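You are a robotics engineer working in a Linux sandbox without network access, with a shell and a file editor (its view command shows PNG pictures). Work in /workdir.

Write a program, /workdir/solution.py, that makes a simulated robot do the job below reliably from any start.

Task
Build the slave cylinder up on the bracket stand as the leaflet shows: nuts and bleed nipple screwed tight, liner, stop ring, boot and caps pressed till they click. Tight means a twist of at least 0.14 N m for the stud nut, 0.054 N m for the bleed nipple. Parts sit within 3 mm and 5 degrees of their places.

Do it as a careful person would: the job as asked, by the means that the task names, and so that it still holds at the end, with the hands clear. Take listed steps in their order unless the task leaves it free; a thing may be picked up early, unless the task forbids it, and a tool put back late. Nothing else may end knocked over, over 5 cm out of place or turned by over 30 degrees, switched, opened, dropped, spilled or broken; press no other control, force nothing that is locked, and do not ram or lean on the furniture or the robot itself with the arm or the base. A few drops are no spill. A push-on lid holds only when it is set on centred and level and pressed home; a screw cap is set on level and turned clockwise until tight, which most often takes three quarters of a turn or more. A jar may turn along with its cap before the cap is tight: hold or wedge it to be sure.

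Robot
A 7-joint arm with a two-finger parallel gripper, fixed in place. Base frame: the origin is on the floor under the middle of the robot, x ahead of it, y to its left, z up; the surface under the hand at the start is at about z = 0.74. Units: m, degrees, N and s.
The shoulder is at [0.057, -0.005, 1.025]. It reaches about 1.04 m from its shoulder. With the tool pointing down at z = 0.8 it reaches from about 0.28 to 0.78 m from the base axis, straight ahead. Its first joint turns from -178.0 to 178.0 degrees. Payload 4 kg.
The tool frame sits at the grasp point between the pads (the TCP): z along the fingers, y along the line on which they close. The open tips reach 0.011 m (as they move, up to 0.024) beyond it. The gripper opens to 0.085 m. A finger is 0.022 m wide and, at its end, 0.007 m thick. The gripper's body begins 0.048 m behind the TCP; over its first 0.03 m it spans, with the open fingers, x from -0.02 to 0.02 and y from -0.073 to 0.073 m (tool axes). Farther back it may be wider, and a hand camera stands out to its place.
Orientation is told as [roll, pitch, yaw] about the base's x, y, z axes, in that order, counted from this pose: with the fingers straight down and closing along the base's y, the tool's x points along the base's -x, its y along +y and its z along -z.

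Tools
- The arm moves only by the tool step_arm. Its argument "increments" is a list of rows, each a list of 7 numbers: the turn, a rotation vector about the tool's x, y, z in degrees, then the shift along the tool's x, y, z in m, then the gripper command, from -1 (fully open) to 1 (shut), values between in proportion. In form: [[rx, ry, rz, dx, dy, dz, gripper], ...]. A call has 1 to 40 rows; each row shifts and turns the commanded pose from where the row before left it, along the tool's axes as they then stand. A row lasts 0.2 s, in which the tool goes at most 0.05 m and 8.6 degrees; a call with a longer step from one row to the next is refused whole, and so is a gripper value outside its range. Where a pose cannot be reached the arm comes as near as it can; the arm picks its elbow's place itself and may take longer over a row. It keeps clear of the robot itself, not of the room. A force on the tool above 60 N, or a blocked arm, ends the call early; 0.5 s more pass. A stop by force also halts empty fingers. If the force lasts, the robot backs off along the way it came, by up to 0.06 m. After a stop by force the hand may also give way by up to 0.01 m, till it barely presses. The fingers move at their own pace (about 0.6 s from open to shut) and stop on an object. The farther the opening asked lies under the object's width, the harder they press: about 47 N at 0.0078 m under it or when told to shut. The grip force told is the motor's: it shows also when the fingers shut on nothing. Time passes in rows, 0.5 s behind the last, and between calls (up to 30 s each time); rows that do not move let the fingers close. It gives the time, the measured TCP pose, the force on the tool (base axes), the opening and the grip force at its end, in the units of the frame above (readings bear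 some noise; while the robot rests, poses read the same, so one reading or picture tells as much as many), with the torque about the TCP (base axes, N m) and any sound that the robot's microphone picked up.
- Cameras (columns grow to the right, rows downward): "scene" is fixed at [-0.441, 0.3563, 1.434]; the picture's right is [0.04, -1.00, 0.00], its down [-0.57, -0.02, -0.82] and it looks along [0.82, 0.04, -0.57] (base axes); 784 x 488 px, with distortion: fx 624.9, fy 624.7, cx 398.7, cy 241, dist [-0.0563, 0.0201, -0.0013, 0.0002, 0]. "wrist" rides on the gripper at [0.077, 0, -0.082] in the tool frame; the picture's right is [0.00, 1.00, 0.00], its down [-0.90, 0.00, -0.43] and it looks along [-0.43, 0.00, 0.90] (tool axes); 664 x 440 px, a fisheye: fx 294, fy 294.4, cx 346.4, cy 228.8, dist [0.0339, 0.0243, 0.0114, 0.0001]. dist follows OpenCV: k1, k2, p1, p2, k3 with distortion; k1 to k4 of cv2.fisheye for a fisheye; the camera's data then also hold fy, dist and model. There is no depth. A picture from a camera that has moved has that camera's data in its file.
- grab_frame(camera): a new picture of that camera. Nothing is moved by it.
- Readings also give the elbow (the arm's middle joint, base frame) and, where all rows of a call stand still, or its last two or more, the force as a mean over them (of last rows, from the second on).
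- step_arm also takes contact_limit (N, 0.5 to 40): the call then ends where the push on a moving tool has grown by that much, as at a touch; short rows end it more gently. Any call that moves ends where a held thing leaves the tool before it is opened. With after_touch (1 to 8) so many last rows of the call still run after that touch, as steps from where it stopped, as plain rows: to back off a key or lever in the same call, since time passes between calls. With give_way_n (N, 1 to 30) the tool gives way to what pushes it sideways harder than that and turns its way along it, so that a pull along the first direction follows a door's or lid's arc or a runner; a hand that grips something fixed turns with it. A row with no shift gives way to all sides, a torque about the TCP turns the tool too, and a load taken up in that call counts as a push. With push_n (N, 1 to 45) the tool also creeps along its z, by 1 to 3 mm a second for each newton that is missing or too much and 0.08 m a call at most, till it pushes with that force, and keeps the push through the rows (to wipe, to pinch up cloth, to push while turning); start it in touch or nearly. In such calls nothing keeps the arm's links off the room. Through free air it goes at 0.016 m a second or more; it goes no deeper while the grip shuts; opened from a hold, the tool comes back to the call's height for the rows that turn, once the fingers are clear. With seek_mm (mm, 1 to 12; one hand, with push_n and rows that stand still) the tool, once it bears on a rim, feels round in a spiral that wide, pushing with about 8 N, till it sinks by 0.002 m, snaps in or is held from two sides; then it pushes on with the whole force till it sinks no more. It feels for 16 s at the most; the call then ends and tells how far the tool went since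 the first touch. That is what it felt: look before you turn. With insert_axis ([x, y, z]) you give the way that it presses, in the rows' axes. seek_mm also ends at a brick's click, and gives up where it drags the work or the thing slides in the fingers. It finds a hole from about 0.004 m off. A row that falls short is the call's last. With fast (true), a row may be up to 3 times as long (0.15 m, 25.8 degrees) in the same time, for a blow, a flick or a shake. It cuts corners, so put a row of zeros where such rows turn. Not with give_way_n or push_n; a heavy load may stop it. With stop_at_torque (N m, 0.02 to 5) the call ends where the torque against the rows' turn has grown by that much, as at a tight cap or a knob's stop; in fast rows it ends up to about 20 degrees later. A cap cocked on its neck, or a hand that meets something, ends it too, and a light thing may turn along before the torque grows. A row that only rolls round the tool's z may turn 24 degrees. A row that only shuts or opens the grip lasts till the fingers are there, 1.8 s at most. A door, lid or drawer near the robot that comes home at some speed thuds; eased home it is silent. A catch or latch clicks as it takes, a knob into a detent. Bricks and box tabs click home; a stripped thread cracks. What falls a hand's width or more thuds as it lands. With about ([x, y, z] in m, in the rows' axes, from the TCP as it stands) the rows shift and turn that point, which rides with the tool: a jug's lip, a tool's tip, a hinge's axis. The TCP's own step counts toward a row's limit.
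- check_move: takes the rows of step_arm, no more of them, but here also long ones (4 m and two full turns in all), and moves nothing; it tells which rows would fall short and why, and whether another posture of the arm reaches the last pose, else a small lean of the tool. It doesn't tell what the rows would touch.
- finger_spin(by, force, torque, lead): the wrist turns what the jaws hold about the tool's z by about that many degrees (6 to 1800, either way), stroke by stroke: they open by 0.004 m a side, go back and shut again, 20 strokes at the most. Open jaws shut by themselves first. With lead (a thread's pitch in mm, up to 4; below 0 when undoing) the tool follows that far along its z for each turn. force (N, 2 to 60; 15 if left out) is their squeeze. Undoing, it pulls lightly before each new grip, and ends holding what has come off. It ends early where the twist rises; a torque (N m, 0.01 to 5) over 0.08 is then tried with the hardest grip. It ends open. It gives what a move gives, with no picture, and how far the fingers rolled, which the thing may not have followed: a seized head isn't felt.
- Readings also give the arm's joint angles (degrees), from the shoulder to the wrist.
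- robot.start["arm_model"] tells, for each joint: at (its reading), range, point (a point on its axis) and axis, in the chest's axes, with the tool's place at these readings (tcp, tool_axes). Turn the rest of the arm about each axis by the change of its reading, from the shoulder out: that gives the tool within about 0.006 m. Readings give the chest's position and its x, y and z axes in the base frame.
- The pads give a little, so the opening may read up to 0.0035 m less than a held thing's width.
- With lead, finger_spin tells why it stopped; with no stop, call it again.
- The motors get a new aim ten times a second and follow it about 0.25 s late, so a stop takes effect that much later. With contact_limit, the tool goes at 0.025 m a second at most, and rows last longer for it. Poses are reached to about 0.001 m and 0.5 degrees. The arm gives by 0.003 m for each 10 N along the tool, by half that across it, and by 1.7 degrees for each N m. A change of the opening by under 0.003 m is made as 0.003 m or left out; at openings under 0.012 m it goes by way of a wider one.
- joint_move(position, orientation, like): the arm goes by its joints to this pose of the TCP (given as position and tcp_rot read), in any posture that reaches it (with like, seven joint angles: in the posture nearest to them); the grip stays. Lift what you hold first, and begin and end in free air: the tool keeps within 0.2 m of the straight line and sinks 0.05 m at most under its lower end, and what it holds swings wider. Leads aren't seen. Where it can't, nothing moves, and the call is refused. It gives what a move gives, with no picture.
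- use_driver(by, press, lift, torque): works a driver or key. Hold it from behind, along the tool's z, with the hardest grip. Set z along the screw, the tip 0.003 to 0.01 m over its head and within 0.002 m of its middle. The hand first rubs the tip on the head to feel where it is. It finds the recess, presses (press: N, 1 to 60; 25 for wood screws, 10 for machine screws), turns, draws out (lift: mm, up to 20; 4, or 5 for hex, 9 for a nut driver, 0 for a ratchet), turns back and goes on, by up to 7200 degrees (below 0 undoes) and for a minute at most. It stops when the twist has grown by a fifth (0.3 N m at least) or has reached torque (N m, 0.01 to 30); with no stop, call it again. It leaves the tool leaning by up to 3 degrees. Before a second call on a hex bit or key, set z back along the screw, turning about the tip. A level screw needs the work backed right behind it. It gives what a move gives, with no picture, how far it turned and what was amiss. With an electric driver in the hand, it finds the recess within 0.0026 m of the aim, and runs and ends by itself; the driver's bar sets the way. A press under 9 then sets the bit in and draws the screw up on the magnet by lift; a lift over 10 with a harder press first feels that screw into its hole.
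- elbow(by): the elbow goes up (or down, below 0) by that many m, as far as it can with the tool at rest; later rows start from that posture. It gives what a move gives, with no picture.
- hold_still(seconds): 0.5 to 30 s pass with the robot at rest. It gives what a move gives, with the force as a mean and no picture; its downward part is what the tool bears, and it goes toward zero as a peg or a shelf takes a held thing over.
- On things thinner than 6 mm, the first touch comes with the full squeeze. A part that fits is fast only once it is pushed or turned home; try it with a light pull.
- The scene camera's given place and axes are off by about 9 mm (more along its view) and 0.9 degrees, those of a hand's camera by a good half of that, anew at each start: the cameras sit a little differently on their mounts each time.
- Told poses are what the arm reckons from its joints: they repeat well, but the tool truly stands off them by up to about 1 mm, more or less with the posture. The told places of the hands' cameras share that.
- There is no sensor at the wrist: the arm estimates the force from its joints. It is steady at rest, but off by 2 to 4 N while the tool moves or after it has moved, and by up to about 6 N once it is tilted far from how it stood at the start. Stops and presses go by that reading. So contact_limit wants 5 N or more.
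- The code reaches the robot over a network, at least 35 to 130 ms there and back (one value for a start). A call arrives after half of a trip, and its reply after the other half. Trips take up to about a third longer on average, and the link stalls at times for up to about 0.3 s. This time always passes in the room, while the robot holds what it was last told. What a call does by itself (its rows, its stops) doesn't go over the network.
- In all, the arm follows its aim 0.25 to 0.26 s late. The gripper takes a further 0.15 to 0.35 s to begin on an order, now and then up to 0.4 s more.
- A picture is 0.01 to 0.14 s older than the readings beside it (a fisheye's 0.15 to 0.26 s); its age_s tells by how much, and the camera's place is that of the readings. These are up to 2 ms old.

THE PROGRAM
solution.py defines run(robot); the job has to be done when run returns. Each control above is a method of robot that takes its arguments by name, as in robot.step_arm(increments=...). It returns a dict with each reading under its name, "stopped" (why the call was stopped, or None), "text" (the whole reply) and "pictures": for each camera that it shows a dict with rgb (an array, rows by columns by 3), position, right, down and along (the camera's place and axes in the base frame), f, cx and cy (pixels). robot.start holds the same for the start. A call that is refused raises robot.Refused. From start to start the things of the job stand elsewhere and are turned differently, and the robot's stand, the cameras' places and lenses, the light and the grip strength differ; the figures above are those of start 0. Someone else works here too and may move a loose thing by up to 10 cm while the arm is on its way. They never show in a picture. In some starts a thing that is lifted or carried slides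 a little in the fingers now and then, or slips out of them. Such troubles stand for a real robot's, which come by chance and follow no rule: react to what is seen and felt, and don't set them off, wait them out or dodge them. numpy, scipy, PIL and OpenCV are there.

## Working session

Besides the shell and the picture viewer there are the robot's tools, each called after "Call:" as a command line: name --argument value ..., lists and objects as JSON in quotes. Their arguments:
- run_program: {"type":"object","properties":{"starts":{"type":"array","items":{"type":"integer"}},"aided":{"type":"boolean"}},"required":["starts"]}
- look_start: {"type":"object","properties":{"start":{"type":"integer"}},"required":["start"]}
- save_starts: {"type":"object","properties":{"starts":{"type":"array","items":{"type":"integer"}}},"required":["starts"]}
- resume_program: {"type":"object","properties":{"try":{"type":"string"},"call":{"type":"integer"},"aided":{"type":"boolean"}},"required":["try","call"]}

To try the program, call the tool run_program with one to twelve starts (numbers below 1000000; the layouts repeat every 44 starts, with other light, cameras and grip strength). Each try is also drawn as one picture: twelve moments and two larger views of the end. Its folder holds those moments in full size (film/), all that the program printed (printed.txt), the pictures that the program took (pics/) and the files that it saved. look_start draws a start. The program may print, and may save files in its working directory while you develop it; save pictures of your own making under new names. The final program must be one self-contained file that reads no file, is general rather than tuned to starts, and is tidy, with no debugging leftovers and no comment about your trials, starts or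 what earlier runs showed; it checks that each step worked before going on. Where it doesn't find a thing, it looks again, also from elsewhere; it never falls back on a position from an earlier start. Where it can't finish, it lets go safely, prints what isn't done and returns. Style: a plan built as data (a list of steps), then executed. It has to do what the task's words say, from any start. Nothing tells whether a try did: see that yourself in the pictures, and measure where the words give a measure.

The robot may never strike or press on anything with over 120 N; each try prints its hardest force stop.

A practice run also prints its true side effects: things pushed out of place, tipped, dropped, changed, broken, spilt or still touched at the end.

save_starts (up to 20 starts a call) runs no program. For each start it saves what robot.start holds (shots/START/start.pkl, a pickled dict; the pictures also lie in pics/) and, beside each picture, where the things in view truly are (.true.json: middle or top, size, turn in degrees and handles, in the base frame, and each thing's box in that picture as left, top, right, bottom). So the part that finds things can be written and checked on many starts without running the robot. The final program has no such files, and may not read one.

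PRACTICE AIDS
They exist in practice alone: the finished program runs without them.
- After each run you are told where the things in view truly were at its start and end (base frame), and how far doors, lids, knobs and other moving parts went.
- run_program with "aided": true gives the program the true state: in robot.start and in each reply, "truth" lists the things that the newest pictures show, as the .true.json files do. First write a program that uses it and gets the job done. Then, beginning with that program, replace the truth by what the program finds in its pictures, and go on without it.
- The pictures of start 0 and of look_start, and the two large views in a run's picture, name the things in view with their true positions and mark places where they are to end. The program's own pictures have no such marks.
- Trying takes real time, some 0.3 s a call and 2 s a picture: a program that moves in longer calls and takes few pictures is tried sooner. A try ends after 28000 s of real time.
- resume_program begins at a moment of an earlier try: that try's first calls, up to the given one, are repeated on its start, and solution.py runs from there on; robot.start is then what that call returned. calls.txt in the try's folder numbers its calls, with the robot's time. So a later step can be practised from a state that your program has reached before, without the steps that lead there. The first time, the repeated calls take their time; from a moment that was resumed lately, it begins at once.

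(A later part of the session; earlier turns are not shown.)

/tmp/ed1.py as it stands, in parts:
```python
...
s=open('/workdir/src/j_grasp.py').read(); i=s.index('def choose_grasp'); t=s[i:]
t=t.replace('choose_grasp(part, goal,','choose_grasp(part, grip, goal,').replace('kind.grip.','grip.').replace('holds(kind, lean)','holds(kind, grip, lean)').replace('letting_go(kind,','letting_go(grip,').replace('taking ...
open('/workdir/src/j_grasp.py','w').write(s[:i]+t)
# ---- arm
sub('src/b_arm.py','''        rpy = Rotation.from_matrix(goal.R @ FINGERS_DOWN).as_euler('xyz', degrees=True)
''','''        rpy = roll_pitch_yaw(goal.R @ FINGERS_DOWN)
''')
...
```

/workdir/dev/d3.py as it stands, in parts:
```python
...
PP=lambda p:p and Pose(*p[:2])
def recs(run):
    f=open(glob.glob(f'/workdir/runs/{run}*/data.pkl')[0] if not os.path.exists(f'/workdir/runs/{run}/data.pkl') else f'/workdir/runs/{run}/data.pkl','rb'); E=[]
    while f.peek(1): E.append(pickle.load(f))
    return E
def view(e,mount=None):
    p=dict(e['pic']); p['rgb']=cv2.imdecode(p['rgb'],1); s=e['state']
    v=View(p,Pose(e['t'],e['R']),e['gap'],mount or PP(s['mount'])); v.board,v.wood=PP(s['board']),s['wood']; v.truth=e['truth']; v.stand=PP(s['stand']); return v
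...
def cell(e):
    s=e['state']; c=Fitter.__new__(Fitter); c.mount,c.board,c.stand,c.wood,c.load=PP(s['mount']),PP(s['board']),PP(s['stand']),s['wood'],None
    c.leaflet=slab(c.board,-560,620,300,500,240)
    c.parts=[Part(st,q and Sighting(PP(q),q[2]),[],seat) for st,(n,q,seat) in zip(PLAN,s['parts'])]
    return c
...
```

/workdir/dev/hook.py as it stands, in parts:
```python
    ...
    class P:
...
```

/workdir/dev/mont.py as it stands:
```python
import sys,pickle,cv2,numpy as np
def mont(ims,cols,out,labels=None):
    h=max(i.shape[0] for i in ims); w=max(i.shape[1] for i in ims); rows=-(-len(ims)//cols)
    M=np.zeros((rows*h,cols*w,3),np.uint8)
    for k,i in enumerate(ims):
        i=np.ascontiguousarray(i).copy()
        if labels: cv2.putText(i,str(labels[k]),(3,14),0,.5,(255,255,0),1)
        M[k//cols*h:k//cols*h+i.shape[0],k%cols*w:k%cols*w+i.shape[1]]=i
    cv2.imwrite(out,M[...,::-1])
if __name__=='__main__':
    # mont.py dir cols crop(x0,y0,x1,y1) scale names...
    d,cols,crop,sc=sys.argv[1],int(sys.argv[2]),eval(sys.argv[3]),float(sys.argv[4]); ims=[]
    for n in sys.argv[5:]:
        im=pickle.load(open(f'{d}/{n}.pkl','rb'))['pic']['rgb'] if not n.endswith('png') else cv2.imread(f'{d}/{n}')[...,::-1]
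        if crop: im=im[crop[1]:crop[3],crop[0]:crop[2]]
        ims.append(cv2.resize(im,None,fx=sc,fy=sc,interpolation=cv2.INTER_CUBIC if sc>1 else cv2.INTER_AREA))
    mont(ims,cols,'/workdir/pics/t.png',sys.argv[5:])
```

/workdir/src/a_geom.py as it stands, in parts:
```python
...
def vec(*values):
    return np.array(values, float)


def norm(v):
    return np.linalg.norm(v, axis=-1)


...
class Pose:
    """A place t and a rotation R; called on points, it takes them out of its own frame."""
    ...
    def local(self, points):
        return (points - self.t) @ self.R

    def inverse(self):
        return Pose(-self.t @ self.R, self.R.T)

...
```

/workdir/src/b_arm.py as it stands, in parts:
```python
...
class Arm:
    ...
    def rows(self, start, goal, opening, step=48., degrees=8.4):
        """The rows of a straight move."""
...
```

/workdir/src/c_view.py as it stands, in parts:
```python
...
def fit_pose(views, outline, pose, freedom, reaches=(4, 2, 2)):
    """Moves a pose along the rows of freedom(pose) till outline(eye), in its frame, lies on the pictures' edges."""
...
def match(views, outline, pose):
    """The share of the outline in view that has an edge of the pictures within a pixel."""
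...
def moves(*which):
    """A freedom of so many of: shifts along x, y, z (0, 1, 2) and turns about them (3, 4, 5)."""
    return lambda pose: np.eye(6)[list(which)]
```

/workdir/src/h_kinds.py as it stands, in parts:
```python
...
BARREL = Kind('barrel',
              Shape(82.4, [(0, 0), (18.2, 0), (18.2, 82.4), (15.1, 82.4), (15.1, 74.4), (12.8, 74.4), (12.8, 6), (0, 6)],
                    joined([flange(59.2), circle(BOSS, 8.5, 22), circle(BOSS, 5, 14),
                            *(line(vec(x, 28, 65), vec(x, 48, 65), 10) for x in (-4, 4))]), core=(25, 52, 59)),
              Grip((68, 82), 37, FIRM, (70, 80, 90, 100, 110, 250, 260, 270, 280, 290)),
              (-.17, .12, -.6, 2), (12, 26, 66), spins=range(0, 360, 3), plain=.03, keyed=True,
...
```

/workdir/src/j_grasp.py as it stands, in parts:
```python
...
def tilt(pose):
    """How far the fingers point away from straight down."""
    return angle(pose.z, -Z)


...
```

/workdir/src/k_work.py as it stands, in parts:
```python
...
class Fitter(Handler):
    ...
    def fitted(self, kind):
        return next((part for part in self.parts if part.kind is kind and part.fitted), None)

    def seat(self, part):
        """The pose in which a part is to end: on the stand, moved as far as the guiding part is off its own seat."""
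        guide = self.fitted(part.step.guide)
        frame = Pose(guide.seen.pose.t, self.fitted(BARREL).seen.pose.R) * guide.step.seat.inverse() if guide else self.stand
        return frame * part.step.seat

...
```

```bash
cd /workdir && cat src/c_view.py src/g_find.py
```

```text
# ---------------------------------------------------------------- pictures

class View:
    """A picture of the hand's fisheye camera; mount corrects the camera's told place."""

    def __init__(self, picture, tool, gap, mount):
        self.rgb = np.asarray(picture['rgb'], np.float32)
        self.focal, self.centre = vec(picture['f'], picture['fy']), vec(picture['cx'], picture['cy']) - .5
        self.bend = np.r_[picture['dist'][::-1], 1]
        u, _, vt = np.linalg.svd(vec(picture['right'], picture['down'], picture['along']).T)
        self.told = Pose(vec(*picture['position']) * 1000, u @ vt)
        self.tool, self.gap = tool, gap
        self.board, self.wood = None, 0
        self.remount(mount)

    def remount(self, mount):
        self.pose = self.told * mount
        hand = np.zeros(self.rgb.shape[:2], np.uint8)
        for block in hand_blocks(self.gap)[:-2]:
            cv2.fillConvexPoly(hand, cv2.convexHull(self.project(self.tool(block)).round().astype(np.int32)), 1)
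        rows, columns = np.indices(hand.shape)
        hand[np.hypot(columns - self.centre[0], rows - self.centre[1]) > 1.15 * self.focal[0]] = 1
        hand[[0, -1]] = hand[:, [0, -1]] = 1
        self.free = cv2.dilate(hand, np.ones((5, 5))) == 0

    def project(self, points, pose=None):
        seen = (pose or self.pose).local(points)
        radius = np.hypot(seen[..., 0], seen[..., 1]) + 1e-9
        off_axis = np.minimum(np.arctan2(radius, seen[..., 2]), 1.7)
        scale = off_axis * np.polyval(self.bend, off_axis ** 2) / radius
        return seen[..., :2] * scale[..., None] * self.focal + self.centre

    def ray(self, pixels):
        flat = (pixels - self.centre) / self.focal
        radius = off_axis = norm(flat)
        for _ in range(10):
            off_axis = radius / np.polyval(self.bend, off_axis ** 2)
        seen = np.concatenate([unit(flat) * np.sin(off_axis)[..., None], np.cos(off_axis)[..., None]], -1)
        return seen @ self.pose.R.T

    def on_level(self, pixels, height):
        ray = self.ray(pixels)
        return self.pose.t + ray * ((height - self.pose.t[2]) / np.minimum(ray[..., 2], -.05))[..., None]

    def shows(self, pixels):
        index = np.clip(pixels.round(), 0, vec(*self.free.shape[::-1]) - 1).astype(int)
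        return self.free[index[..., 1], index[..., 0]]

    def sees(self, points):
        """Which of these places are in the picture and hidden neither by the hand nor by the board."""
        seen = self.shows(self.project(points))
        if self.board:
            local, eye = self.board.local(points), self.board.local(self.pose.t)
            x, y, _ = np.moveaxis(local + (eye - local) * (local[..., 2:] / (local[..., 2:] - eye[2])), -1, 0)
            seen &= (local[..., 2] > -1) | (x < BOARD[0]) | (x > BOARD[1]) | (y < BOARD[2]) | (y > BOARD[3])
        return seen

    @property
    def tones(self):
        """Redness, blueness and brightness as logarithms, counted from the colour of the board."""
        red, green, blue = np.log(cv2.GaussianBlur(self.rgb, (0, 0), .8) + 3).transpose(2, 0, 1)
        return np.dstack([red - green, blue - green, green]) - np.float32(self.wood)

    def evidence(self):
        """For eight directions, how strongly each pixel speaks for or against an edge there, in hundredths."""
        smooth = cv2.GaussianBlur(np.sqrt(self.rgb + 12), (0, 0), .7)
        gx, gy = cv2.Sobel(smooth, -1, 1, 0), cv2.Sobel(smooth, -1, 0, 1)
        xx, yy, xy = (cv2.GaussianBlur((a * b).sum(2), (0, 0), .6) for a, b in ((gx, gx), (gy, gy), (gx, gy)))
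        across, strength = np.arctan2(2 * xy, xx - yy) / 2, np.sqrt(np.hypot(xx - yy, 2 * xy))
        pixels, step = np.dstack(np.indices(xx.shape)[::-1]), np.dstack([np.cos(across), np.sin(across)])
        crest = strength >= np.maximum(self.sample(pixels + step, strength), self.sample(pixels - step, strength))
        value = crest * np.clip(np.log(strength / np.median(strength[self.free]) / 1.4 + 1e-6), 0, 1.7)
        maps = (value * (abs(wrap(np.degrees(across) - 22.5 * k, 180)) < 22) for k in range(8))
        cross = cv2.getStructuringElement(cv2.MORPH_CROSS, (3, 3))
        return np.array([np.maximum(100 * m, 85 * cv2.dilate(m, cross)) - 50 for m in maps], np.int8)

    def support(self, points, tangents, shifts=np.zeros((1, 3))):
        """The summed evidence for these edges after each of the shifts, and the number of edge points in sight.

        Points that crowd in the picture share one vote.
        """
        seen = self.sees(points)
        if not seen.any():
            return np.zeros(len(shifts)), 0
        points, tangents = points[seen], tangents[seen]
        pixels, middle = self.project(points), points.mean(0)
        along = self.project(points + .1 * tangents) - pixels
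        direction = np.round(np.arctan2(along[:, 0], -along[:, 1]) * 8 / np.pi).astype(int) % 8
        moved = (pixels + (self.project(middle + shifts) - self.project(middle))[:, None]).round().astype(int)
        _, height, width = self.evidence.shape
        values = self.evidence.take((direction * height + moved[..., 1]) * width + moved[..., 0], mode='clip')
        spacing = max(1.5, 1.8 * self.focal[0] / norm(middle - self.pose.t))
        votes = 1 / np.maximum(0, 1 - cdist(pixels, pixels) / spacing).sum(1)
        return values @ votes / 100, votes.sum()

    def sample(self, pixels, image=None):
        """The picture's values at a two-dimensional array of pixel places."""
        image = self.rgb if image is None else image
        return cv2.remap(image, pixels.astype(np.float32), None, cv2.INTER_CUBIC, borderMode=cv2.BORDER_REPLICATE)

    def across(self, points, tangents, reach):
        """Colour profiles across model edges, in half pixels out to reach on both sides."""
        pixels = self.project(points)
        along = unit(self.project(points + .1 * tangents) - pixels)
        normals = along[:, ::-1] * (1, -1)
        line = pixels[:, None] + normals[:, None] * np.arange(-reach, reach + .1, .5)[:, None]
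        return pixels, normals, sum(self.sample(line + k * along[:, None]) for k in (-1, 0, 1)) / 3

    def edges(self, points, tangents, reach):
        """Finds the picture's edges near model edge points: which were found, where, and their normals."""
        pixels, normals, profiles = self.across(points, tangents, reach + 1)
        slope = norm(profiles[:, 2:] - profiles[:, :-2])
        offsets = np.arange(-reach - .5, reach + .6, .5)
        best = (slope * np.exp(-.5 * (offsets / reach) ** 2))[:, 1:-1].argmax(1) + 1
        before, peak, after = (slope[np.arange(len(best)), best + k] for k in (-1, 0, 1))
        offset = offsets[best] + .25 * (before - after) / np.minimum(before - 2 * peak + after, -1e-6)
        found = (peak >= before) & (peak >= after) & (peak > 4) & self.sees(points)
        return found, (pixels + normals * offset[:, None])[found], normals[found]


def circle(centre, radius, count=40):
    """Points and tangents of a level circle."""
    a = np.arange(count) * 2 * np.pi / count
    return centre + radius * np.c_[np.cos(a), np.sin(a), 0 * a], np.c_[-np.sin(a), np.cos(a), 0 * a]


def line(start, end, count):
    share = (np.arange(count)[:, None] + .5) / count
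    return start + share * (end - start), np.tile(unit(end - start), (count, 1))


def joined(edges):
    return tuple(np.vstack(column) for column in zip(*edges))


def slab_edges(x0, x1, y0, y1, top, foot, eye, count):
    """The outline of a flat box: the foot of the sides that face the eye, the top of the others."""
    corners = vec((x0, y0, 0), (x1, y0, 0), (x1, y1, 0), (x0, y1, 0))
    facing = (eye[1] < y0, eye[0] > x1, eye[1] > y1, eye[0] < x0)
    return [line(corners[k] + Z * level, corners[(k + 1) % 4] + Z * level, count // (1 + k % 2))
            for k, level in enumerate(np.where(facing, foot, top))]


def solve(residuals, size, scale, spread):
    """One robust Gauss-Newton step; spread is how far each unknown may be expected to move."""
    base = residuals(np.zeros(size))
    slopes = np.array([(residuals(.01 * e) - base) / .01 for e in np.eye(size)]).T
    step = np.zeros(size)
    for _ in range(10):
        weights = 1 / (1 + ((base + slopes @ step) / scale) ** 2)
        step = -np.linalg.solve(slopes.T @ (slopes * weights[:, None]) + np.diag(1 / spread ** 2),
                                slopes.T @ (weights * base))
    return step


def fit_pose(views, outline, pose, freedom, reaches=(4, 2, 2)):
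    """Moves a pose along the rows of freedom(pose) till outline(eye), in its frame, lies on the pictures' edges."""
    for reach in reaches:
        ways, matches = freedom(pose), []
        for view in views:
            points, tangents = outline(pose.local(view.pose.t))
            found, pixels, normals = view.edges(pose(points), tangents @ pose.R.T, reach)
            matches.append((view, points[found], pixels, normals))

        def residuals(step):
            moved = pose.nudged(step @ ways)
            return np.concatenate([((v.project(moved(p)) - px) * n).sum(1) for v, p, px, n in matches])

        pose = pose.nudged(solve(residuals, len(ways), reach / 5, np.full(len(ways), 3.)) @ ways)
    return pose


def match(views, outline, pose):
    """The share of the outline in view that has an edge of the pictures within a pixel."""
    hits = total = 0
    for view in views:
        points, tangents = outline(pose.local(view.pose.t))
        pixels = view.project(pose(points))
        found, edge, _ = view.edges(pose(points), tangents @ pose.R.T, 3)
        hits += (norm(edge - pixels[found]) < .9).sum()
        total += view.shows(pixels).sum()
    return hits / max(total, 15)


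def moves(*which):
    """A freedom of so many of: shifts along x, y, z (0, 1, 2) and turns about them (3, 4, 5)."""
    return lambda pose: np.eye(6)[list(which)]




# ---------------------------------------------------------------- finding the parts

@dataclass
class Sighting:
    """A part's pose as fitted to pictures: score sums the evidence, quality is its mean, lead is over other attitudes."""
    pose: Pose
    attitude: str
    score: float = 0.
    quality: float = 0.
    lead: float = 0.


FREEDOM = {'standing': moves(0, 1, 5), 'lying': lambda pose: np.vstack([moves(0, 1, 5)(pose), [0, 0, 0, *pose.z]]),
           'leaning': moves(0, 1, 2, 3, 4, 5)}


def rate(shape, views, pose, shifts=np.zeros((1, 3))):
    """The evidence of the views for the shape at this pose after each shift, and the edge points in sight."""
    score = count = 0
    for view in views:
        points, tangents = shape.outline(pose.local(view.pose.t))
        evidence, seen = view.support(pose(points), tangents @ pose.R.T, shifts)
        score, count = score + evidence, count + seen
    return score, count


def broad(supports):
    """The supports without the small holders."""
    return [p for p in supports if p[5] + min(p[6:8]) > 30]


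def colour_peaks(kind, views, board, supports, count):
    """The places where the views show most of a patch of the part's colour and size: (place, how much)."""
    box, pixel = (-480, 560, -280, 190), 2.5
    places, like, weight = board(grid(box, pixel)), 0, .3
    beside, above = distances(places, broad(supports))
    places[..., 2] += kind.patch[2] - np.where(beside < 0, above, np.inf).min(0).reshape(places.shape[:2])
    tone = vec(*kind.tone[:2]) * (1, .45)
    for view in views:
        tones, shown = plan_view(view, view.tones, places)
        shown = shown * np.minimum(1, (300 / norm(places - view.pose.t)) ** 4)
        off = norm(tones[..., :2] * (1, .45) - tone) / norm(tone)
        like = like + shown * np.exp(-3 * off ** 2) * (tones[..., 2] > kind.tone[2]) * (tones[..., 2] < kind.tone[3])
        weight = weight + shown
    inner, outer, _ = kind.patch
    radius = norm(grid((-outer - 10, outer + 11, -outer - 10, outer + 11), pixel))
    patch, rest = (radius >= inner) & (radius <= outer), (radius < inner - 4) | ((radius > outer + 4) & (radius < outer + 10))
    response = cv2.filter2D(like / weight, -1, patch / patch.sum() - rest / rest.sum())
    peaks = []
    for _ in range(count):
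        peak = places[np.unravel_index(response.argmax(), response.shape)]
        if response.max() > .05:
            peaks.append((peak, response.max()))
        response[norm(places - peak) < 10 + outer / 2] = 0
    return peaks


def attitudes(kind, place, reach, supports):
    """The ways in which a part may rest within reach of this place: (attitude, pose)."""
    shape = kind.shape
    beside, above = (column[:, 0] for column in distances(place * (1, 1, 0), supports if shape.height < 30 else broad(supports)))
    floor = max(-above[beside < -shape.radius - 8])
    levels = {round(level, 1) for level in -above[beside < reach] if floor - .1 < level < BOARD_LEVEL + BRACKET_TOP + 1}
    ends = (0, 180) if kind.ends else (0,)
    ways = [('standing', level, tilt, 0) for level in levels for tilt in ends]
    if kind.rolls:
        ways += [('lying', level, 90, way) for level in levels for way in range(0, 180 * len(ends), 15)]
    ways += [('leaning', level, tilt, way) for level in levels for tilt in kind.rocks for way in range(0, 360, 30)]
    if ((beside < shape.radius + 8) & (-above > floor + 1)).any():
        ways += [('leaning', floor, tilt - end, way) for tilt in kind.leans for end in ends for way in range(0, 360, 24)]
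    for attitude, level, tilt, way in ways:
        for spin in kind.spins if attitude == 'standing' or shape.wire else (90,):
            R = turn(Z * way) @ turn(Y * tilt) @ turn(Z * spin)
            yield attitude, Pose((*place[:2], level - (shape.hull @ R[2]).min()), R)


def rests(shape, pose, supports):
    """Whether a shape at this pose has a support under its middle and does not lie in the board or the stand."""
    hull = pose(shape.hull)
    beside, above = distances((*pose.t[:2], hull[:, 2].min()), supports)
    return ((beside < 4) & (abs(above) < 4)).any() and np.maximum(*distances(hull, broad(supports))).min() > -4


def refine(shape, views, attitude, pose):
    """Fits a pose to the views; several views may also correct its height a little."""
    pose = fit_pose(views, shape.outline, pose, FREEDOM[attitude], (3, 2, 2))
    if len(views) > 1 and attitude != 'leaning':
        rise = fit_pose(views, shape.outline, pose, moves(0, 1, 2), (3, 2)).t[2] - pose.t[2]
        pose = fit_pose(views, shape.outline, pose + Z * np.clip(rise, -1, 1), FREEDOM[attitude], (2, 2))
    score, count = rate(shape, views, pose)
    return Sighting(pose, attitude, score[0], score[0] / max(count, 25))


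def examine(kind, views, place, reach, supports, expected=None):
    """The best of all ways in which the part may rest within reach of this place; one like the expected pose is favoured."""
    pixel = min(norm(view.pose.t - place) for view in views) / 200
    shifts, trials = grid((-reach, reach + .1, -reach, reach + .1), pixel).reshape(-1, 3), []
    for attitude, pose in attitudes(kind, place, reach, supports):
        scores, _ = rate(kind.shape, views, pose, shifts)
        trials.append(Sighting(pose + shifts[scores.argmax()], attitude, scores.max()))
    trials = sorted((trial for trial in trials if rests(kind.shape, trial.pose, supports)), key=lambda trial: -trial.score)
    if not trials:
        return Sighting(Pose(place), 'standing', quality=-1)

    def alike(first, second):
        apart = angle(first.x, second.x) if kind.keyed else angle(first.z, second.z)
        return (apart if kind.ends or kind.keyed else min(apart, 180 - apart)) < 35

    others = [trial for trial in trials if not alike(trial.pose, trials[0].pose)]
    fits = [refine(kind.shape, views, trial.attitude, trial.pose) for trial in trials[:5] + others[:3]]
    for fit in fits:
        fit.score += 10 * bool(expected and alike(fit.pose, expected)) - (3 + .08 * abs(fit.score)) * (fit.attitude == 'leaning')
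    best = max(fits, key=lambda fit: fit.score)
    best.lead = best.score - max([fit.score for fit in fits if not alike(fit.pose, best.pose)], default=-99)
    return best
```

```bash
cd /workdir/dev && cat > t_gauge.py <<'EOF'
from d3 import *
# how far each gauge moves the stand, and the true error of the bore estimate
np.set_printoptions(suppress=True,precision=1,linewidth=200)
for run in sorted(glob.glob('/workdir/runs/045_*')):
    E=recs(os.path.basename(run)); out=[]
    tb=[vec(*t['centre'])*1000 for e in E[-25:] for t in (e['truth'] or []) if t['name']=='bracket stand']
    first=PP(E[8]['state']['stand'])
    for i,e in enumerate(E[:-1]):
        if not (e['name'].startswith('set_in') or e['name'].startswith('height')): continue
        a,b=PP(e['state']['stand']),PP(E[i+1]['state']['stand'])
        d=first.local(b(vec(85.6,-3.4,85)))-vec(85.6,-3.4,85)
        tl=tilt(Pose(e['t'],e['R']))
        out.append('%d%s(%.0f)%.1f,%.1f,%.1f'%(i,e['name'][0],tl,*d))
    print(os.path.basename(run),*out[:34])
EOF
python t_gauge.py; python d3.py 045_start31:51,52
```

```text
045_start0 9s(10)0.0,0.5,-0.3 10h(0)0.3,0.5,-0.6 13s(0)0.1,0.2,1.2 14h(0)0.3,0.1,-0.6 17s(0)-0.2,-0.1,-0.5 18h(0)0.3,0.3,-0.1 21s(0)0.0,-0.0,1.0 22h(0)-0.4,-0.1,0.4 25s(0)-0.6,-0.1,-0.5 26h(0)-1.0,-0.2,-1.2 29s(0)0.4,-0.1,1.2
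045_start11 9s(20)-0.0,0.1,-0.4 10h(0)-0.1,0.3,1.4 13s(0)-0.2,-1.3,-0.5 14h(0)0.1,-0.8,-0.5 17s(0)0.1,-0.3,-0.5 18h(0)0.5,0.1,-0.7 21s(0)-0.2,-0.7,-0.6 22h(0)0.1,-0.5,-0.2 25s(0)0.4,-0.4,-0.2 26h(0)0.2,-0.9,-0.4 29s(0)0.1,0.7,0.1 32s(0)0.2,1.3,1.3 40s(0)0.5,0.5,0.4 43s(0)0.0,0.6,0.4 46s(0)0.1,0.7,0.1 47h(0)0.2,0.6,-0.3 50s(0)0.4,0.7,-0.1 51h(0)0.1,0.8,-0.3 60s(0)0.3,1.0,-0.3 64s(0)0.6,0.8,0.8 65h(0)0.6,1.3,0.1 68s(0)0.6,1.5,0.3 69h(0)0.2,1.4,-0.3 73s(10)0.0,1.6,0.3 74h(0)0.2,1.2,-0.4 77s(0)0.3,1.5,0.5
045_start13 9s(0)0.5,0.3,1.2 10h(0)-0.4,0.0,0.4 13s(0)0.6,-0.6,1.1 14h(0)0.2,0.7,-0.1 17s(0)0.5,-0.4,-0.4 18h(0)0.5,0.1,-0.4 21s(0)0.1,0.1,0.2 22h(0)-0.7,-0.0,-0.5 25s(0)0.1,0.3,0.3 26h(0)-0.2,-0.2,-0.4 29s(0)0.2,0.3,0.4 32s(0)0.3,-0.1,0.1 42s(0)0.2,0.2,0.3 52s(0)0.2,0.2,0.3 61s(0)0.0,-0.1,0.0 64s(0)0.2,-0.1,0.2 65h(0)0.3,-0.3,-0.6 68s(0)-0.0,-0.1,-0.3 69h(0)0.3,-0.2,-0.8 73s(80)0.7,-1.4,1.0 78s(0)2.0,-0.3,-0.3 79h(0)1.8,-0.2,-0.6 82s(0)0.7,-0.3,1.1 83h(0)0.6,-0.4,-0.3 86s(0)0.8,-0.3,0.5 87h(0)0.6,-0.6,0.3 90s(0)0.8,-0.2,-0.1
045_start14 9s(0)1.0,0.1,0.6 10h(0)-0.6,-0.4,0.3 15s(0)0.3,-0.6,0.8 16h(0)-0.2,-0.4,0.7 19s(0)-0.0,-0.5,-0.5 20h(0)0.2,-0.1,-0.4 23s(0)-0.1,-0.6,0.4 24h(0)-0.6,-0.5,0.3 27s(0)-0.5,-0.8,-0.3 28h(0)-0.6,-0.9,-0.5 31s(0)0.0,-0.7,0.8 34s(0)-0.5,-0.7,-0.4 37s(0)-0.1,-0.4,0.7 60s(0)-0.3,-0.4,0.8 63s(0)-0.6,-0.4,0.0 64h(0)-0.9,-0.5,-0.7 67s(0)-0.8,-0.4,-0.0 68h(0)-0.5,-0.1,0.1 72s(90)-0.3,0.9,0.5 75s(0)-0.2,0.4,0.9 76h(0)-0.3,-0.1,0.4 79s(0)0.2,0.1,0.9 80h(0)-0.5,0.2,-0.2 83s(0)-0.0,0.2,0.6 84h(0)-0.0,0.5,-0.1 87s(0)0.1,0.3,0.8
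045_start15 9s(0)1.1,0.4,0.8 10h(0)0.8,0.2,0.4 13s(0)0.3,0.1,0.5 14h(0)-0.5,-0.3,1.3 17s(0)0.1,-0.9,-0.6 18h(0)-0.0,-1.1,-0.5 21s(0)-0.7,-1.0,-0.6 22h(0)-1.4,-1.4,-0.8 25s(0)0.1,-1.0,0.4 26h(0)0.2,-1.3,-0.2 29s(0)-1.1,-0.9,-0.6 32s(10)0.1,-2.0,-1.0 36s(70)-0.5,-1.3,-0.6 39s(0)-0.0,-2.1,0.7 42s(0)-0.1,-2.2,0.0 43h(0)-0.7,-2.5,-0.5 46s(0)0.4,-2.0,0.7 47h(0)0.2,-1.9,0.4 51s(80)0.4,-1.3,1.0 55s(0)1.0,-2.0,0.8 56h(0)0.5,-2.0,0.0 59s(20)0.4,-2.0,-0.4 60h(0)0.5,-1.9,-0.5 65s(10)0.7,-1.8,-0.4 66h(0)0.5,-1.8,-0.3 73s(50)-0.7,-1.6,-1.2 74h(0)0.5,-1.1,0.1
045_start2 9s(20)0.1,0.2,-0.5 10h(0)0.3,-0.1,1.2 13s(10)-0.2,1.3,0.5 14h(0)0.5,-1.4,0.5 17s(0)0.2,-0.4,-0.1 18h(0)0.2,0.0,-0.5 21s(10)0.4,0.5,-0.4 22h(0)0.8,0.4,-0.9 27s(0)-0.2,0.0,0.1 28h(0)-0.7,-0.3,-0.8 31s(0)0.4,0.5,-0.1 34s(0)0.3,0.8,0.1 37s(0)-0.5,0.1,0.2 40s(0)-0.1,-0.1,0.4 43s(0)-0.6,0.0,-0.0 44h(0)-1.1,-0.3,-0.8 47s(10)0.3,0.3,-0.2 48h(0)0.5,0.5,0.4 52s(80)-0.6,-0.4,1.4 55s(0)0.1,0.2,0.7 56h(0)0.1,-0.1,0.5 59s(10)0.1,0.6,0.1 60h(0)0.4,0.6,0.5 65s(10)-0.3,0.2,1.1 66h(0)-0.2,0.2,0.2 73s(50)0.3,0.3,0.1 74h(0)-0.7,-0.6,-1.7 75h(12)-0.4,0.9,-0.1 76h(12)-2.1,0.6,-1.4
045_start22 9h(0)0.4,0.2,-0.6 10h(0)0.2,0.5,-0.3 13s(0)-0.2,-0.2,-0.6 14h(0)0.4,0.6,-0.4 17s(0)0.6,0.5,-0.2 20s(0)0.7,0.4,-0.2 23s(0)0.5,0.4,0.3 26s(0)0.3,0.2,0.2 29s(0)0.4,0.4,-0.2 32s(0)0.3,-0.0,-0.1 35s(0)0.3,0.1,-0.4
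045_start31 9s(10)-0.2,0.8,-0.6 10h(0)0.0,1.0,-0.4 13s(0)-0.2,-0.5,1.1 14h(0)-0.0,0.5,1.0 17s(0)0.2,-0.3,-0.1 18h(0)0.5,0.2,-0.5 21s(0)-0.1,-0.5,0.3 22h(0)-0.3,-0.7,-0.0 25s(0)0.0,-0.8,-0.1 26h(0)-0.2,-1.0,-0.3 29s(0)0.3,-0.7,0.3 32s(0)-0.2,0.6,0.8 35s(10)-0.5,-0.8,1.6 38s(0)0.0,-0.6,1.0 41s(0)0.1,-0.7,0.3 42h(0)-0.1,-0.9,-0.2 46s(30)-1.0,-0.2,2.5 47h(0)0.1,-0.1,1.6 51s(90)2.2,1.3,1.9 52h(0)1.3,-0.2,0.2 53h(12)-0.1,0.9,-0.2 54h(12)-0.1,-0.3,-0.4
045_start38 9s(0)0.4,-0.2,0.6 10h(0)-0.7,-0.5,-0.3 13s(0)-0.5,-1.6,-0.0 14h(1)0.1,0.5,-0.3 19s(0)-0.3,-0.2,-0.3 20h(0)0.1,0.1,-0.4 23s(0)-0.2,0.4,-0.1 24h(0)-0.7,-0.1,-0.7 27s(0)-0.0,0.0,-0.1 28h(0)0.0,-0.2,-0.4 31s(0)0.0,-0.1,0.1 34s(0)-0.3,0.7,0.9 42s(0)-0.1,0.1,0.2 45s(0)0.0,0.2,0.2 48s(0)0.1,0.0,0.1 49h(0)-0.0,-0.0,-0.2 53s(30)0.5,0.3,-0.7 54h(0)0.7,0.3,-0.5 58s(80)-0.4,1.6,-1.0 65s(50)-0.2,1.1,-1.3 66h(0)0.5,1.1,-0.1 69s(0)-0.1,0.6,0.5 70h(0)0.3,0.8,-0.2 73s(0)0.8,-0.1,0.4 74h(0)0.7,0.2,0.9 77s(0)1.1,0.5,0.4
045_start5 9s(10)0.3,-0.0,-0.5 10h(0)0.4,-0.4,1.2 13s(0)0.3,-0.8,0.1 14h(0)0.5,0.5,-0.3 17s(0)0.4,-0.6,-0.5 18h(0)0.4,0.2,-0.2 21s(0)0.3,-0.1,0.4 22h(0)-0.3,-0.2,-0.1 25s(0)0.0,-0.2,-0.6 26h(0)0.3,-0.1,-0.5 29s(0)0.3,-0.1,-0.0 32s(0)0.4,-0.7,-0.3 35s(10)0.8,-0.8,-0.8 38s(0)0.4,-0.6,0.3 41s(0)0.4,-0.4,-0.1 42h(0)-0.1,-0.4,-0.5 45s(0)0.3,-0.4,0.2 46h(0)0.4,-0.3,-0.1 56s(80)1.2,-0.1,-0.6 60s(80)0.5,1.5,-1.1 61h(0)0.7,0.4,-0.5 64s(10)0.3,-0.3,-1.2 65h(1)0.4,-0.4,-0.8 68s(0)-0.1,-0.5,-0.1 69h(0)0.4,-0.2,0.0 77s(10)0.3,-0.2,-1.0
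045_start7 9s(0)0.4,0.2,0.7 10h(0)-0.0,-0.4,0.8 13s(0)0.3,-0.6,0.3 14h(0)0.1,0.6,-0.2 15h(0)-0.1,0.3,0.2 18s(0)-0.1,0.1,-0.7 19h(0)0.2,0.8,-0.2 22s(0)-0.2,0.2,-0.2 23h(0)-0.3,0.0,-0.2 26s(0)0.1,0.3,-0.1 27h(0)-0.0,0.3,-0.4 30s(0)0.2,0.6,0.2 33s(0)0.2,0.0,-0.3 36s(10)0.6,0.9,0.3 39s(0)-0.2,0.1,-0.2 42s(0)-0.1,0.2,-0.2 43h(0)-0.2,0.0,-0.6 46s(0)0.1,0.2,0.3 47h(0)-0.1,0.3,-0.6 54s(80)-0.0,1.5,0.5 65s(50)-0.0,0.8,-0.7 66h(0)0.8,0.5,-0.5 67h(12)-0.3,1.6,-0.3 68h(12)0.1,0.7,0.1
045_start8 9s(20)-0.3,0.5,-0.4 10h(0)0.0,0.2,1.1 13s(0)-0.1,-0.7,0.8 14h(0)0.5,-0.4,1.0 17s(0)0.1,-0.0,0.0 18h(0)0.2,0.1,-0.3 21s(0)0.2,-0.2,1.2 22h(0)-0.2,-0.8,0.2 25s(0)-0.2,-0.3,0.8 26h(0)-0.5,-0.6,-0.3 29s(0)0.2,0.5,-0.7 32s(0)0.1,0.3,0.0 35s(0)-0.3,-0.4,0.5 38s(0)-0.8,-0.4,-0.2 41s(0)-0.8,-0.6,-0.1 42h(0)-1.4,-0.8,-1.3 45s(0)-1.0,-0.5,-0.2 46h(0)-1.8,-0.8,-1.9 56s(50)-1.0,-0.4,-0.3 60s(0)-1.9,-0.4,-1.6 61h(0)-1.9,-0.2,-1.6 64s(0)-2.7,-0.7,-2.5 65h(0)-2.7,-0.7,-2.5 67h(0)-1.5,-0.2,-2.0 70s(0)-1.3,-1.2,-1.5 71h(0)-0.7,-1.2,-0.9 74s(0)-0.3,-0.3,1.2
```

View /workdir/pics/t.png

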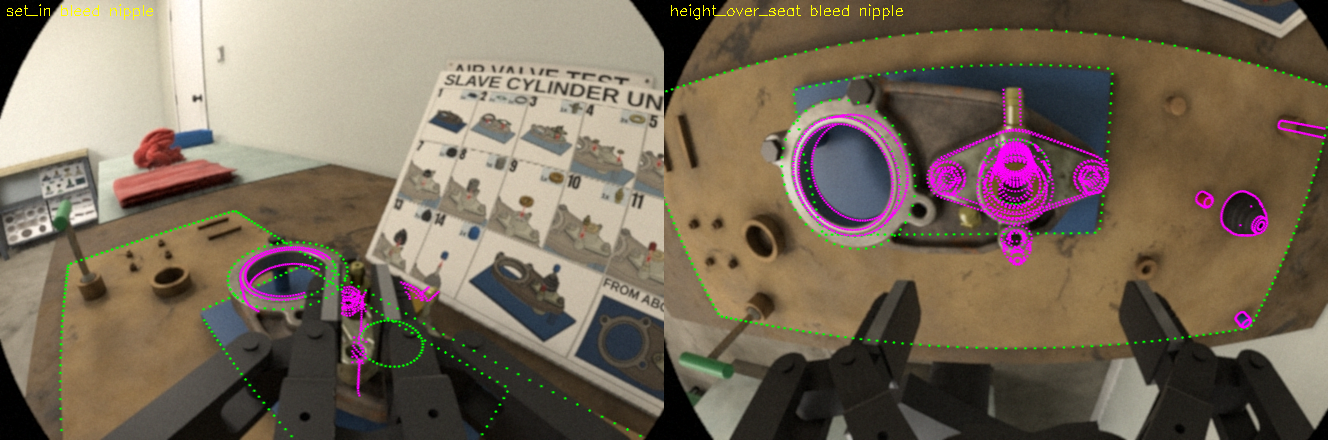

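```bash
cd /workdir/dev && cat lib.py | head -20; cat > t_gauge2.py <<'EOF'
from d3 import *
np.set_printoptions(suppress=True,precision=2,linewidth=200)
import multiprocessing as mp
def one(run):
    E=recs(os.path.basename(run)); first=PP(E[8]['state']['stand']); z0=first.t[2]; rows=[]
    for i,e in enumerate(E[:-1]):
        if not (e['name'].startswith('set_in') or e['name'].startswith('height')): continue
        parts=e['state']['parts']
        if not all(p[2] for p in parts[:7]): continue
        if len(rows)>22: break
        c=cell(e); v=view(e); tl=tilt(Pose(e['t'],e['R'])); top=vec(85.6,-3.4,95)
        b=c.fitted(BARREL); rel=c.stand.inverse()*b.step.seat.inverse().inverse() if 0 else b.step.seat
        s0=c.stand+Z*(z0-c.stand.t[2]); res=[]
        for free in (moves(0,1,2,5),moves(0,1,5)):
            s=fit_pose([v],c.mounted_edges,s0,free,(6,3,2,2))
            bp=fit_pose([v],BARREL.shape.outline,s*b.step.seat,moves(0,1,5),(3,2,2))
            res+=[*first.local(s(top))[:2],*first.local(bp(vec(0,0,37)))[:2],match([v],c.mounted_edges,s)]
        rows.append([tl,*res])
    return os.path.basename(run),np.array(rows)
with mp.Pool(2) as P: R=P.map(one,sorted(glob.glob('/workdir/runs/04[45]_*')))
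pickle.dump(R,open('/tmp/g2.pkl','wb'))
A=[];B=[]
for n,r in R:
    if len(r)<5: continue
    lo=r[r[:,0]<35]; d=r[:,1:]-np.median(lo[:,1:],0); A.append(d[r[:,0]<35]); B.append(d[r[:,0]>=35])
    print(n,len(lo),'rms free stand/barrel, fixed stand/barrel',np.array([np.sqrt((d[r[:,0]<35][:,k:k+2]**2).sum(1).mean()) for k in (0,2,5,7)]),'match',lo[:,5].mean().round(2),lo[:,10].mean().round(2),'min',r[:,5].min().round(2),r[:,10].min().round(2),'barrel-stand',np.median(lo[:,8:10]-lo[:,6:8],0))
for X_ in (np.vstack(A),np.vstack(B)): print(len(X_),np.array([np.sqrt((X_[:,k:k+2]**2).sum(1).mean()) for k in (0,2,5,7)]),np.array([np.sqrt((X_[:,k:k+2]**2).sum(1).max()) for k in (0,2,5,7)]))
EOF
time python t_gauge2.py
```

```text
import glob,pickle,json,sys,time,os
exec(''.join(open(f).read() for f in sorted(glob.glob('/workdir/src/*.py'))))
from mont import mont
np.set_printoptions(suppress=True,linewidth=200,precision=2)
def truth0(s):
    th={}
    for c in('scene','wrist'):
        for t in json.load(open(f'/workdir/shots/{s%44}/pics/000_{c}.true.json'))['things']: th[(t['name'],tuple(t.get('centre',[])))]=t
    return list(th.values())
def true_board(s):
    g=[t for t in truth0(s) if 'gasket' in t['name']][0]; R=turn(Z*g['yaw']); o=vec(*g['centre'])*1000-R@vec(-303,35,0)
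    o=R@(np.round(R.T@o/50)*50); return Pose((o[0],o[1],752),R)
def blocks_on(v,im,blocks,proj):
    for b in blocks:
        for i,j in itertools.combinations(range(8),2):
            if bin(i^j).count('1')==1:
                q=proj(v.tool(np.linspace(b[i],b[j],8))); cv2.polylines(im,[(q*16).astype(np.int32)],False,(255,0,255),1,cv2.LINE_AA,4)
CAM=Pose((77,0,-82),np.array([[0,1,0],[-.9023,0,-.4311],[-.4311,0,.9023]]).T)
def load(d):
    """views of a dataset run: list of (name, picture, tool, gap, truth)"""
044_start0 7 rms free stand/barrel, fixed stand/barrel [1.11 1.03 0.92 0.87] match 0.47 0.46 min 0.36 0.36 barrel-stand [0.38 0.16]
044_start12 12 rms free stand/barrel, fixed stand/barrel [0.74 0.84 0.81 0.9 ] match 0.45 0.44 min 0.31 0.31 barrel-stand [ 0.06 -0.12]
044_start15 18 rms free stand/barrel, fixed stand/barrel [0.84 0.72 0.86 0.7 ] match 0.48 0.47 min 0.41 0.4 barrel-stand [-0.15 -0.53]
044_start17 11 rms free stand/barrel, fixed stand/barrel [0.81 0.9  0.86 0.96] match 0.46 0.45 min 0.42 0.38 barrel-stand [-0.13 -0.25]
044_start2 6 rms free stand/barrel, fixed stand/barrel [0.77 1.12 0.84 1.24] match 0.45 0.46 min 0.41 0.42 barrel-stand [-0.01 -0.17]
044_start26 13 rms free stand/barrel, fixed stand/barrel [0.38 0.41 0.41 0.46] match 0.5 0.49 min 0.44 0.31 barrel-stand [-0.2  -0.46]
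044_start7 12 rms free stand/barrel, fixed stand/barrel [1.19 1.23 1.22 1.18] match 0.47 0.48 min 0.43 0.43 barrel-stand [ 0.09 -0.2 ]
044_start8 6 rms free stand/barrel, fixed stand/barrel [0.21 0.23 0.22 0.23] match 0.48 0.48 min 0.44 0.45 barrel-stand [-0.18 -0.24]
044_start9 14 rms free stand/barrel, fixed stand/barrel [0.72 0.74 0.75 0.8 ] match 0.48 0.47 min 0.4 0.42 barrel-stand [-0.02 -0.16]
045_start11 14 rms free stand/barrel, fixed stand/barrel [0.46 0.49 0.42 0.47] match 0.48 0.47 min 0.36 0.35 barrel-stand [ 0.03 -0.33]
045_start13 14 rms free stand/barrel, fixed stand/barrel [0.63 0.67 0.64 0.64] match 0.45 0.45 min 0.32 0.34 barrel-stand [-0.35  0.09]
045_start14 13 rms free stand/barrel, fixed stand/barrel [0.45 0.6  0.46 0.69] match 0.45 0.44 min 0.37 0.38 barrel-stand [-0.17 -0.13]
045_start15 12 rms free stand/barrel, fixed stand/barrel [0.59 0.54 0.56 0.5 ] match 0.45 0.45 min 0.4 0.4 barrel-stand [-0.06 -0.02]
045_start2 15 rms free stand/barrel, fixed stand/barrel [0.77 0.81 0.57 0.76] match 0.45 0.44 min 0.37 0.35 barrel-stand [-0.08  0.07]
045_start31 9 rms free stand/barrel, fixed stand/barrel [0.74 0.76 0.78 0.72] match 0.44 0.43 min 0.34 0.32 barrel-stand [-0.08 -0.16]
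045_start38 12 rms free stand/barrel, fixed stand/barrel [0.52 0.66 0.55 0.68] match 0.43 0.43 min 0.35 0.35 barrel-stand [ 0.04 -0.07]
045_start5 12 rms free stand/barrel, fixed stand/barrel [0.38 0.52 0.4  0.48] match 0.5 0.49 min 0.39 0.4 barrel-stand [ 0.11 -0.22]
045_start7 9 rms free stand/barrel, fixed stand/barrel [0.62 0.7  0.58 0.73] match 0.48 0.48 min 0.43 0.41 barrel-stand [ 0.12 -0.01]
045_start8 14 rms free stand/barrel, fixed stand/barrel [0.84 0.8  0.48 0.65] match 0.42 0.41 min 0.32 0.32 barrel-stand [0.08 0.01]
223 [0.71 0.75 0.69 0.74] [2.36 2.26 2.16 2.31]
37 [1.6  1.7  1.38 1.41] [3.32 4.08 3.15 3.81]
real	0m16.693s
user	0m28.282s
sys	0m1.298s
```

```bash
cd /workdir/dev && cat > t_gauge3.py <<'EOF'
from d3 import *
np.set_printoptions(suppress=True,precision=2,linewidth=200)
import multiprocessing as mp
TR={'spring':'return spring','cup seal':'cup seal','piston':'cylinder piston','stop ring':'brass stop ring','bleed nipple':'bleed nipple','red cap':'red dust cap','rod':'clutch rod','boot':'rubber boot','blue tip':'blue rod tip'}
def one(run):
    E=recs(os.path.basename(run)); first=PP(E[8]['state']['stand']); z0=first.t[2]; rows=[]; est=[]
    for i,e in enumerate(E[:-1]):
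        if not (e['name'].startswith('set_in') or e['name'].startswith('height')): continue
        parts=e['state']['parts']
        if not all(p[2] for p in parts[:7]): continue
        if len(est)>22: break
        c=cell(e); v=view(e); tl=tilt(Pose(e['t'],e['R'])); top=vec(85.6,-3.4,95); b=c.fitted(BARREL)
        s=fit_pose([v],c.mounted_edges,c.stand+Z*(z0-c.stand.t[2]),moves(0,1,5),(6,3,2,2))
        bp=fit_pose([v],BARREL.shape.outline,s*b.step.seat,moves(0,1,5),(3,2,2))
        s2=fit_pose([v],c.mounted_edges,c.stand,moves(0,1,2,5),(6,3,2,2))
        bp2=fit_pose([v],BARREL.shape.outline,s2*b.step.seat,moves(0,1,5),(3,2,2))
        g=[s(top)[:2],bp.t[:2],bp2.t[:2]]
        h=e['state']['hold']
        if h and e['name'].startswith('set_in') and est:
            exp=Pose(e['t'],e['R'])*Pose(*h[1:]).inverse()
            T=[vec(*t['centre'])*1000 for t in e['truth'] if t['name']==TR[h[0]]]; Bt=[vec(*t['centre'])*1000 for t in e['truth'] if t['name']=='cylinder barrel']
            if T and Bt and norm(T[0]-exp.t)<3.5:
                true=(Bt[0]-first.R@vec(2,3,0))[:2]; ih=(T[0]-exp.t)[:2]
                ref=np.mean([x[0] for x in est[-4:]],0)
                rows.append([tl,*((ref+ih-true)@first.R[:2,:2]),*np.concatenate([(x-ref)@first.R[:2,:2] for x in g])])
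        if tl<35: est.append(g)
    return np.array(rows)
with mp.Pool(2) as P: R=[r for r in P.map(one,sorted(glob.glob('/workdir/runs/04[45]_*'))) if len(r)]
A=np.vstack(R); print('mean miss',A[:,1:3].mean(0)); A[:,1:3]-=A[:,1:3].mean(0)
for name,S in (('down',A[A[:,0]<35]),('tilted',A[A[:,0]>=35])):
    for k,n in ((3,'stand fixed z'),(5,'barrel fixed z'),(7,'barrel free z')):
        print(name,len(S),n,np.array([np.sqrt(((S[:,1:3]+w*S[:,k:k+2])**2).sum(1).mean()) for w in (0,.25,.5,.75,1)]))
EOF
time python t_gauge3.py
```

```text
mean miss [ 0.09 -0.66]
down 94 stand fixed z [1.03 1.   0.99 1.   1.04]
down 94 barrel fixed z [1.03 0.99 0.99 1.02 1.08]
down 94 barrel free z [1.03 1.   1.01 1.05 1.12]
tilted 28 stand fixed z [1.42 1.42 1.51 1.67 1.89]
tilted 28 barrel fixed z [1.42 1.4  1.48 1.63 1.85]
tilted 28 barrel free z [1.42 1.41 1.53 1.75 2.03]
real	0m14.013s
user	0m24.430s
sys	0m0.843s
```

```bash
cd /workdir/dev && cat z.py; O=0 H=22 GA=1.2 python z.py "red dust cap" 045_start7:55,56,57,58,59,60,61,62,63,64,65 045_start38:65
```

```text
# z.py run:pic[,pic] ... : zoomed crops around a part (name in env K) without overlay, with overlay
from d3 import *
def zoom(e,name,half=55,k=4,centre=None,gain=1):
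    v=view(e); P=[PP(s) for n,s,_ in e['state']['parts'] if n==name and s]
    if e['state']['hold'] and e['state']['hold'][0]==name: P=[v.tool*Pose(*e['state']['hold'][1:]).inverse()]
    c=centre if centre is not None else P[0].t
    x,y=v.project(c).round().astype(int); im=np.pad((255*(v.rgb/255)**(1/gain)).clip(0,255).astype(np.uint8),((half,half),(half,half),(0,0)))[max(y,0):y+2*half,max(x,0):x+2*half]
    im=cv2.resize(im,(2*half*k,2*half*k),interpolation=cv2.INTER_CUBIC)
    if P and os.environ.get('O'):
        p=P[0]; Q=p(KN[name].shape.outline(p.local(v.pose.t))[0]); dots(im,(v.project(Q)-(x-half,y-half)+.5)*k-.5,(255,0,255),.8)
    return im
if __name__=='__main__':
    ims=[]
    for a in sys.argv[2:]:
        r,ks=a.split(':'); E=recs(r); ims+=[zoom(E[int(k)],sys.argv[1],int(os.environ.get('H',55)),3,gain=float(os.environ.get('GA',1))) for k in ks.split(',')]
    sheet(ims,min(4,len(ims)))Traceback (most recent call last):
  File "/workdir/dev/z.py", line 15, in <module>
    r,ks=a.split(':'); E=recs(r); ims+=[zoom(E[int(k)],sys.argv[1],int(os.environ.get('H',55)),3,gain=float(os.environ.get('GA',1))) for k in ks.split(',')]
                                        ~~~~^^^^^^^^^^^^^^^^^^^^^^^^^^^^^^^^^^^^^^^^^^^^^^^^^^^^^^^^^^^^^^^^^^^^^^^^^^^^^^^^^^^^^^^^
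  File "/workdir/dev/z.py", line 6, in zoom
    c=centre if centre is not None else P[0].t
                                        ~^^^
IndexError: list index out of range
```

View /workdir/pics/t.png

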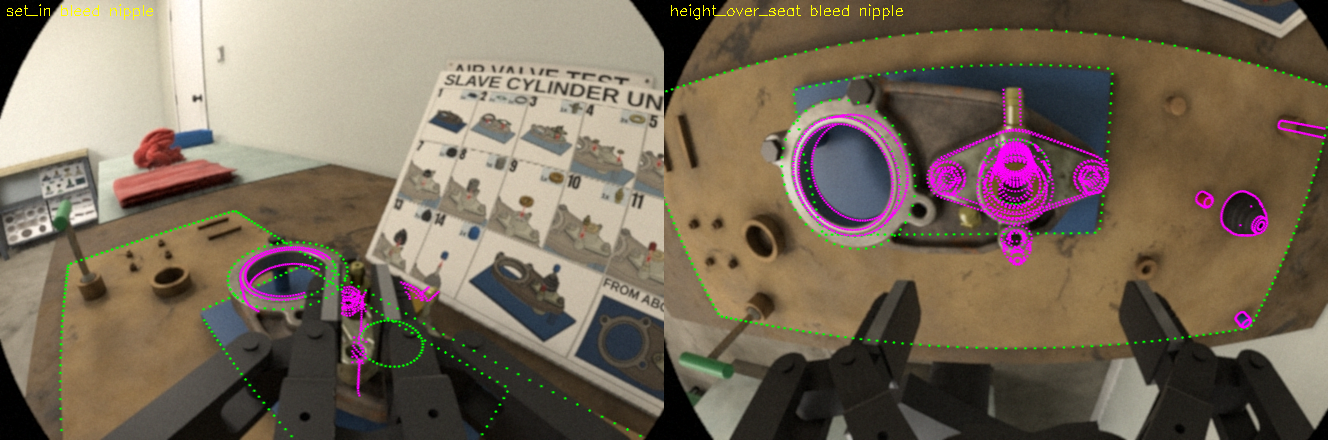

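```bash
cd /workdir/dev && sed -i "s/int(os.environ.get('H',55)),3,/int(os.environ.get('H',55)),int(os.environ.get('K',3)),/" z.py && K=5 H=28 GA=1.3 python z.py "red cap" 045_start7:55,56,57,58,59,60,61,62,63,64,65 045_start38:65
```

```text
(no output)
```

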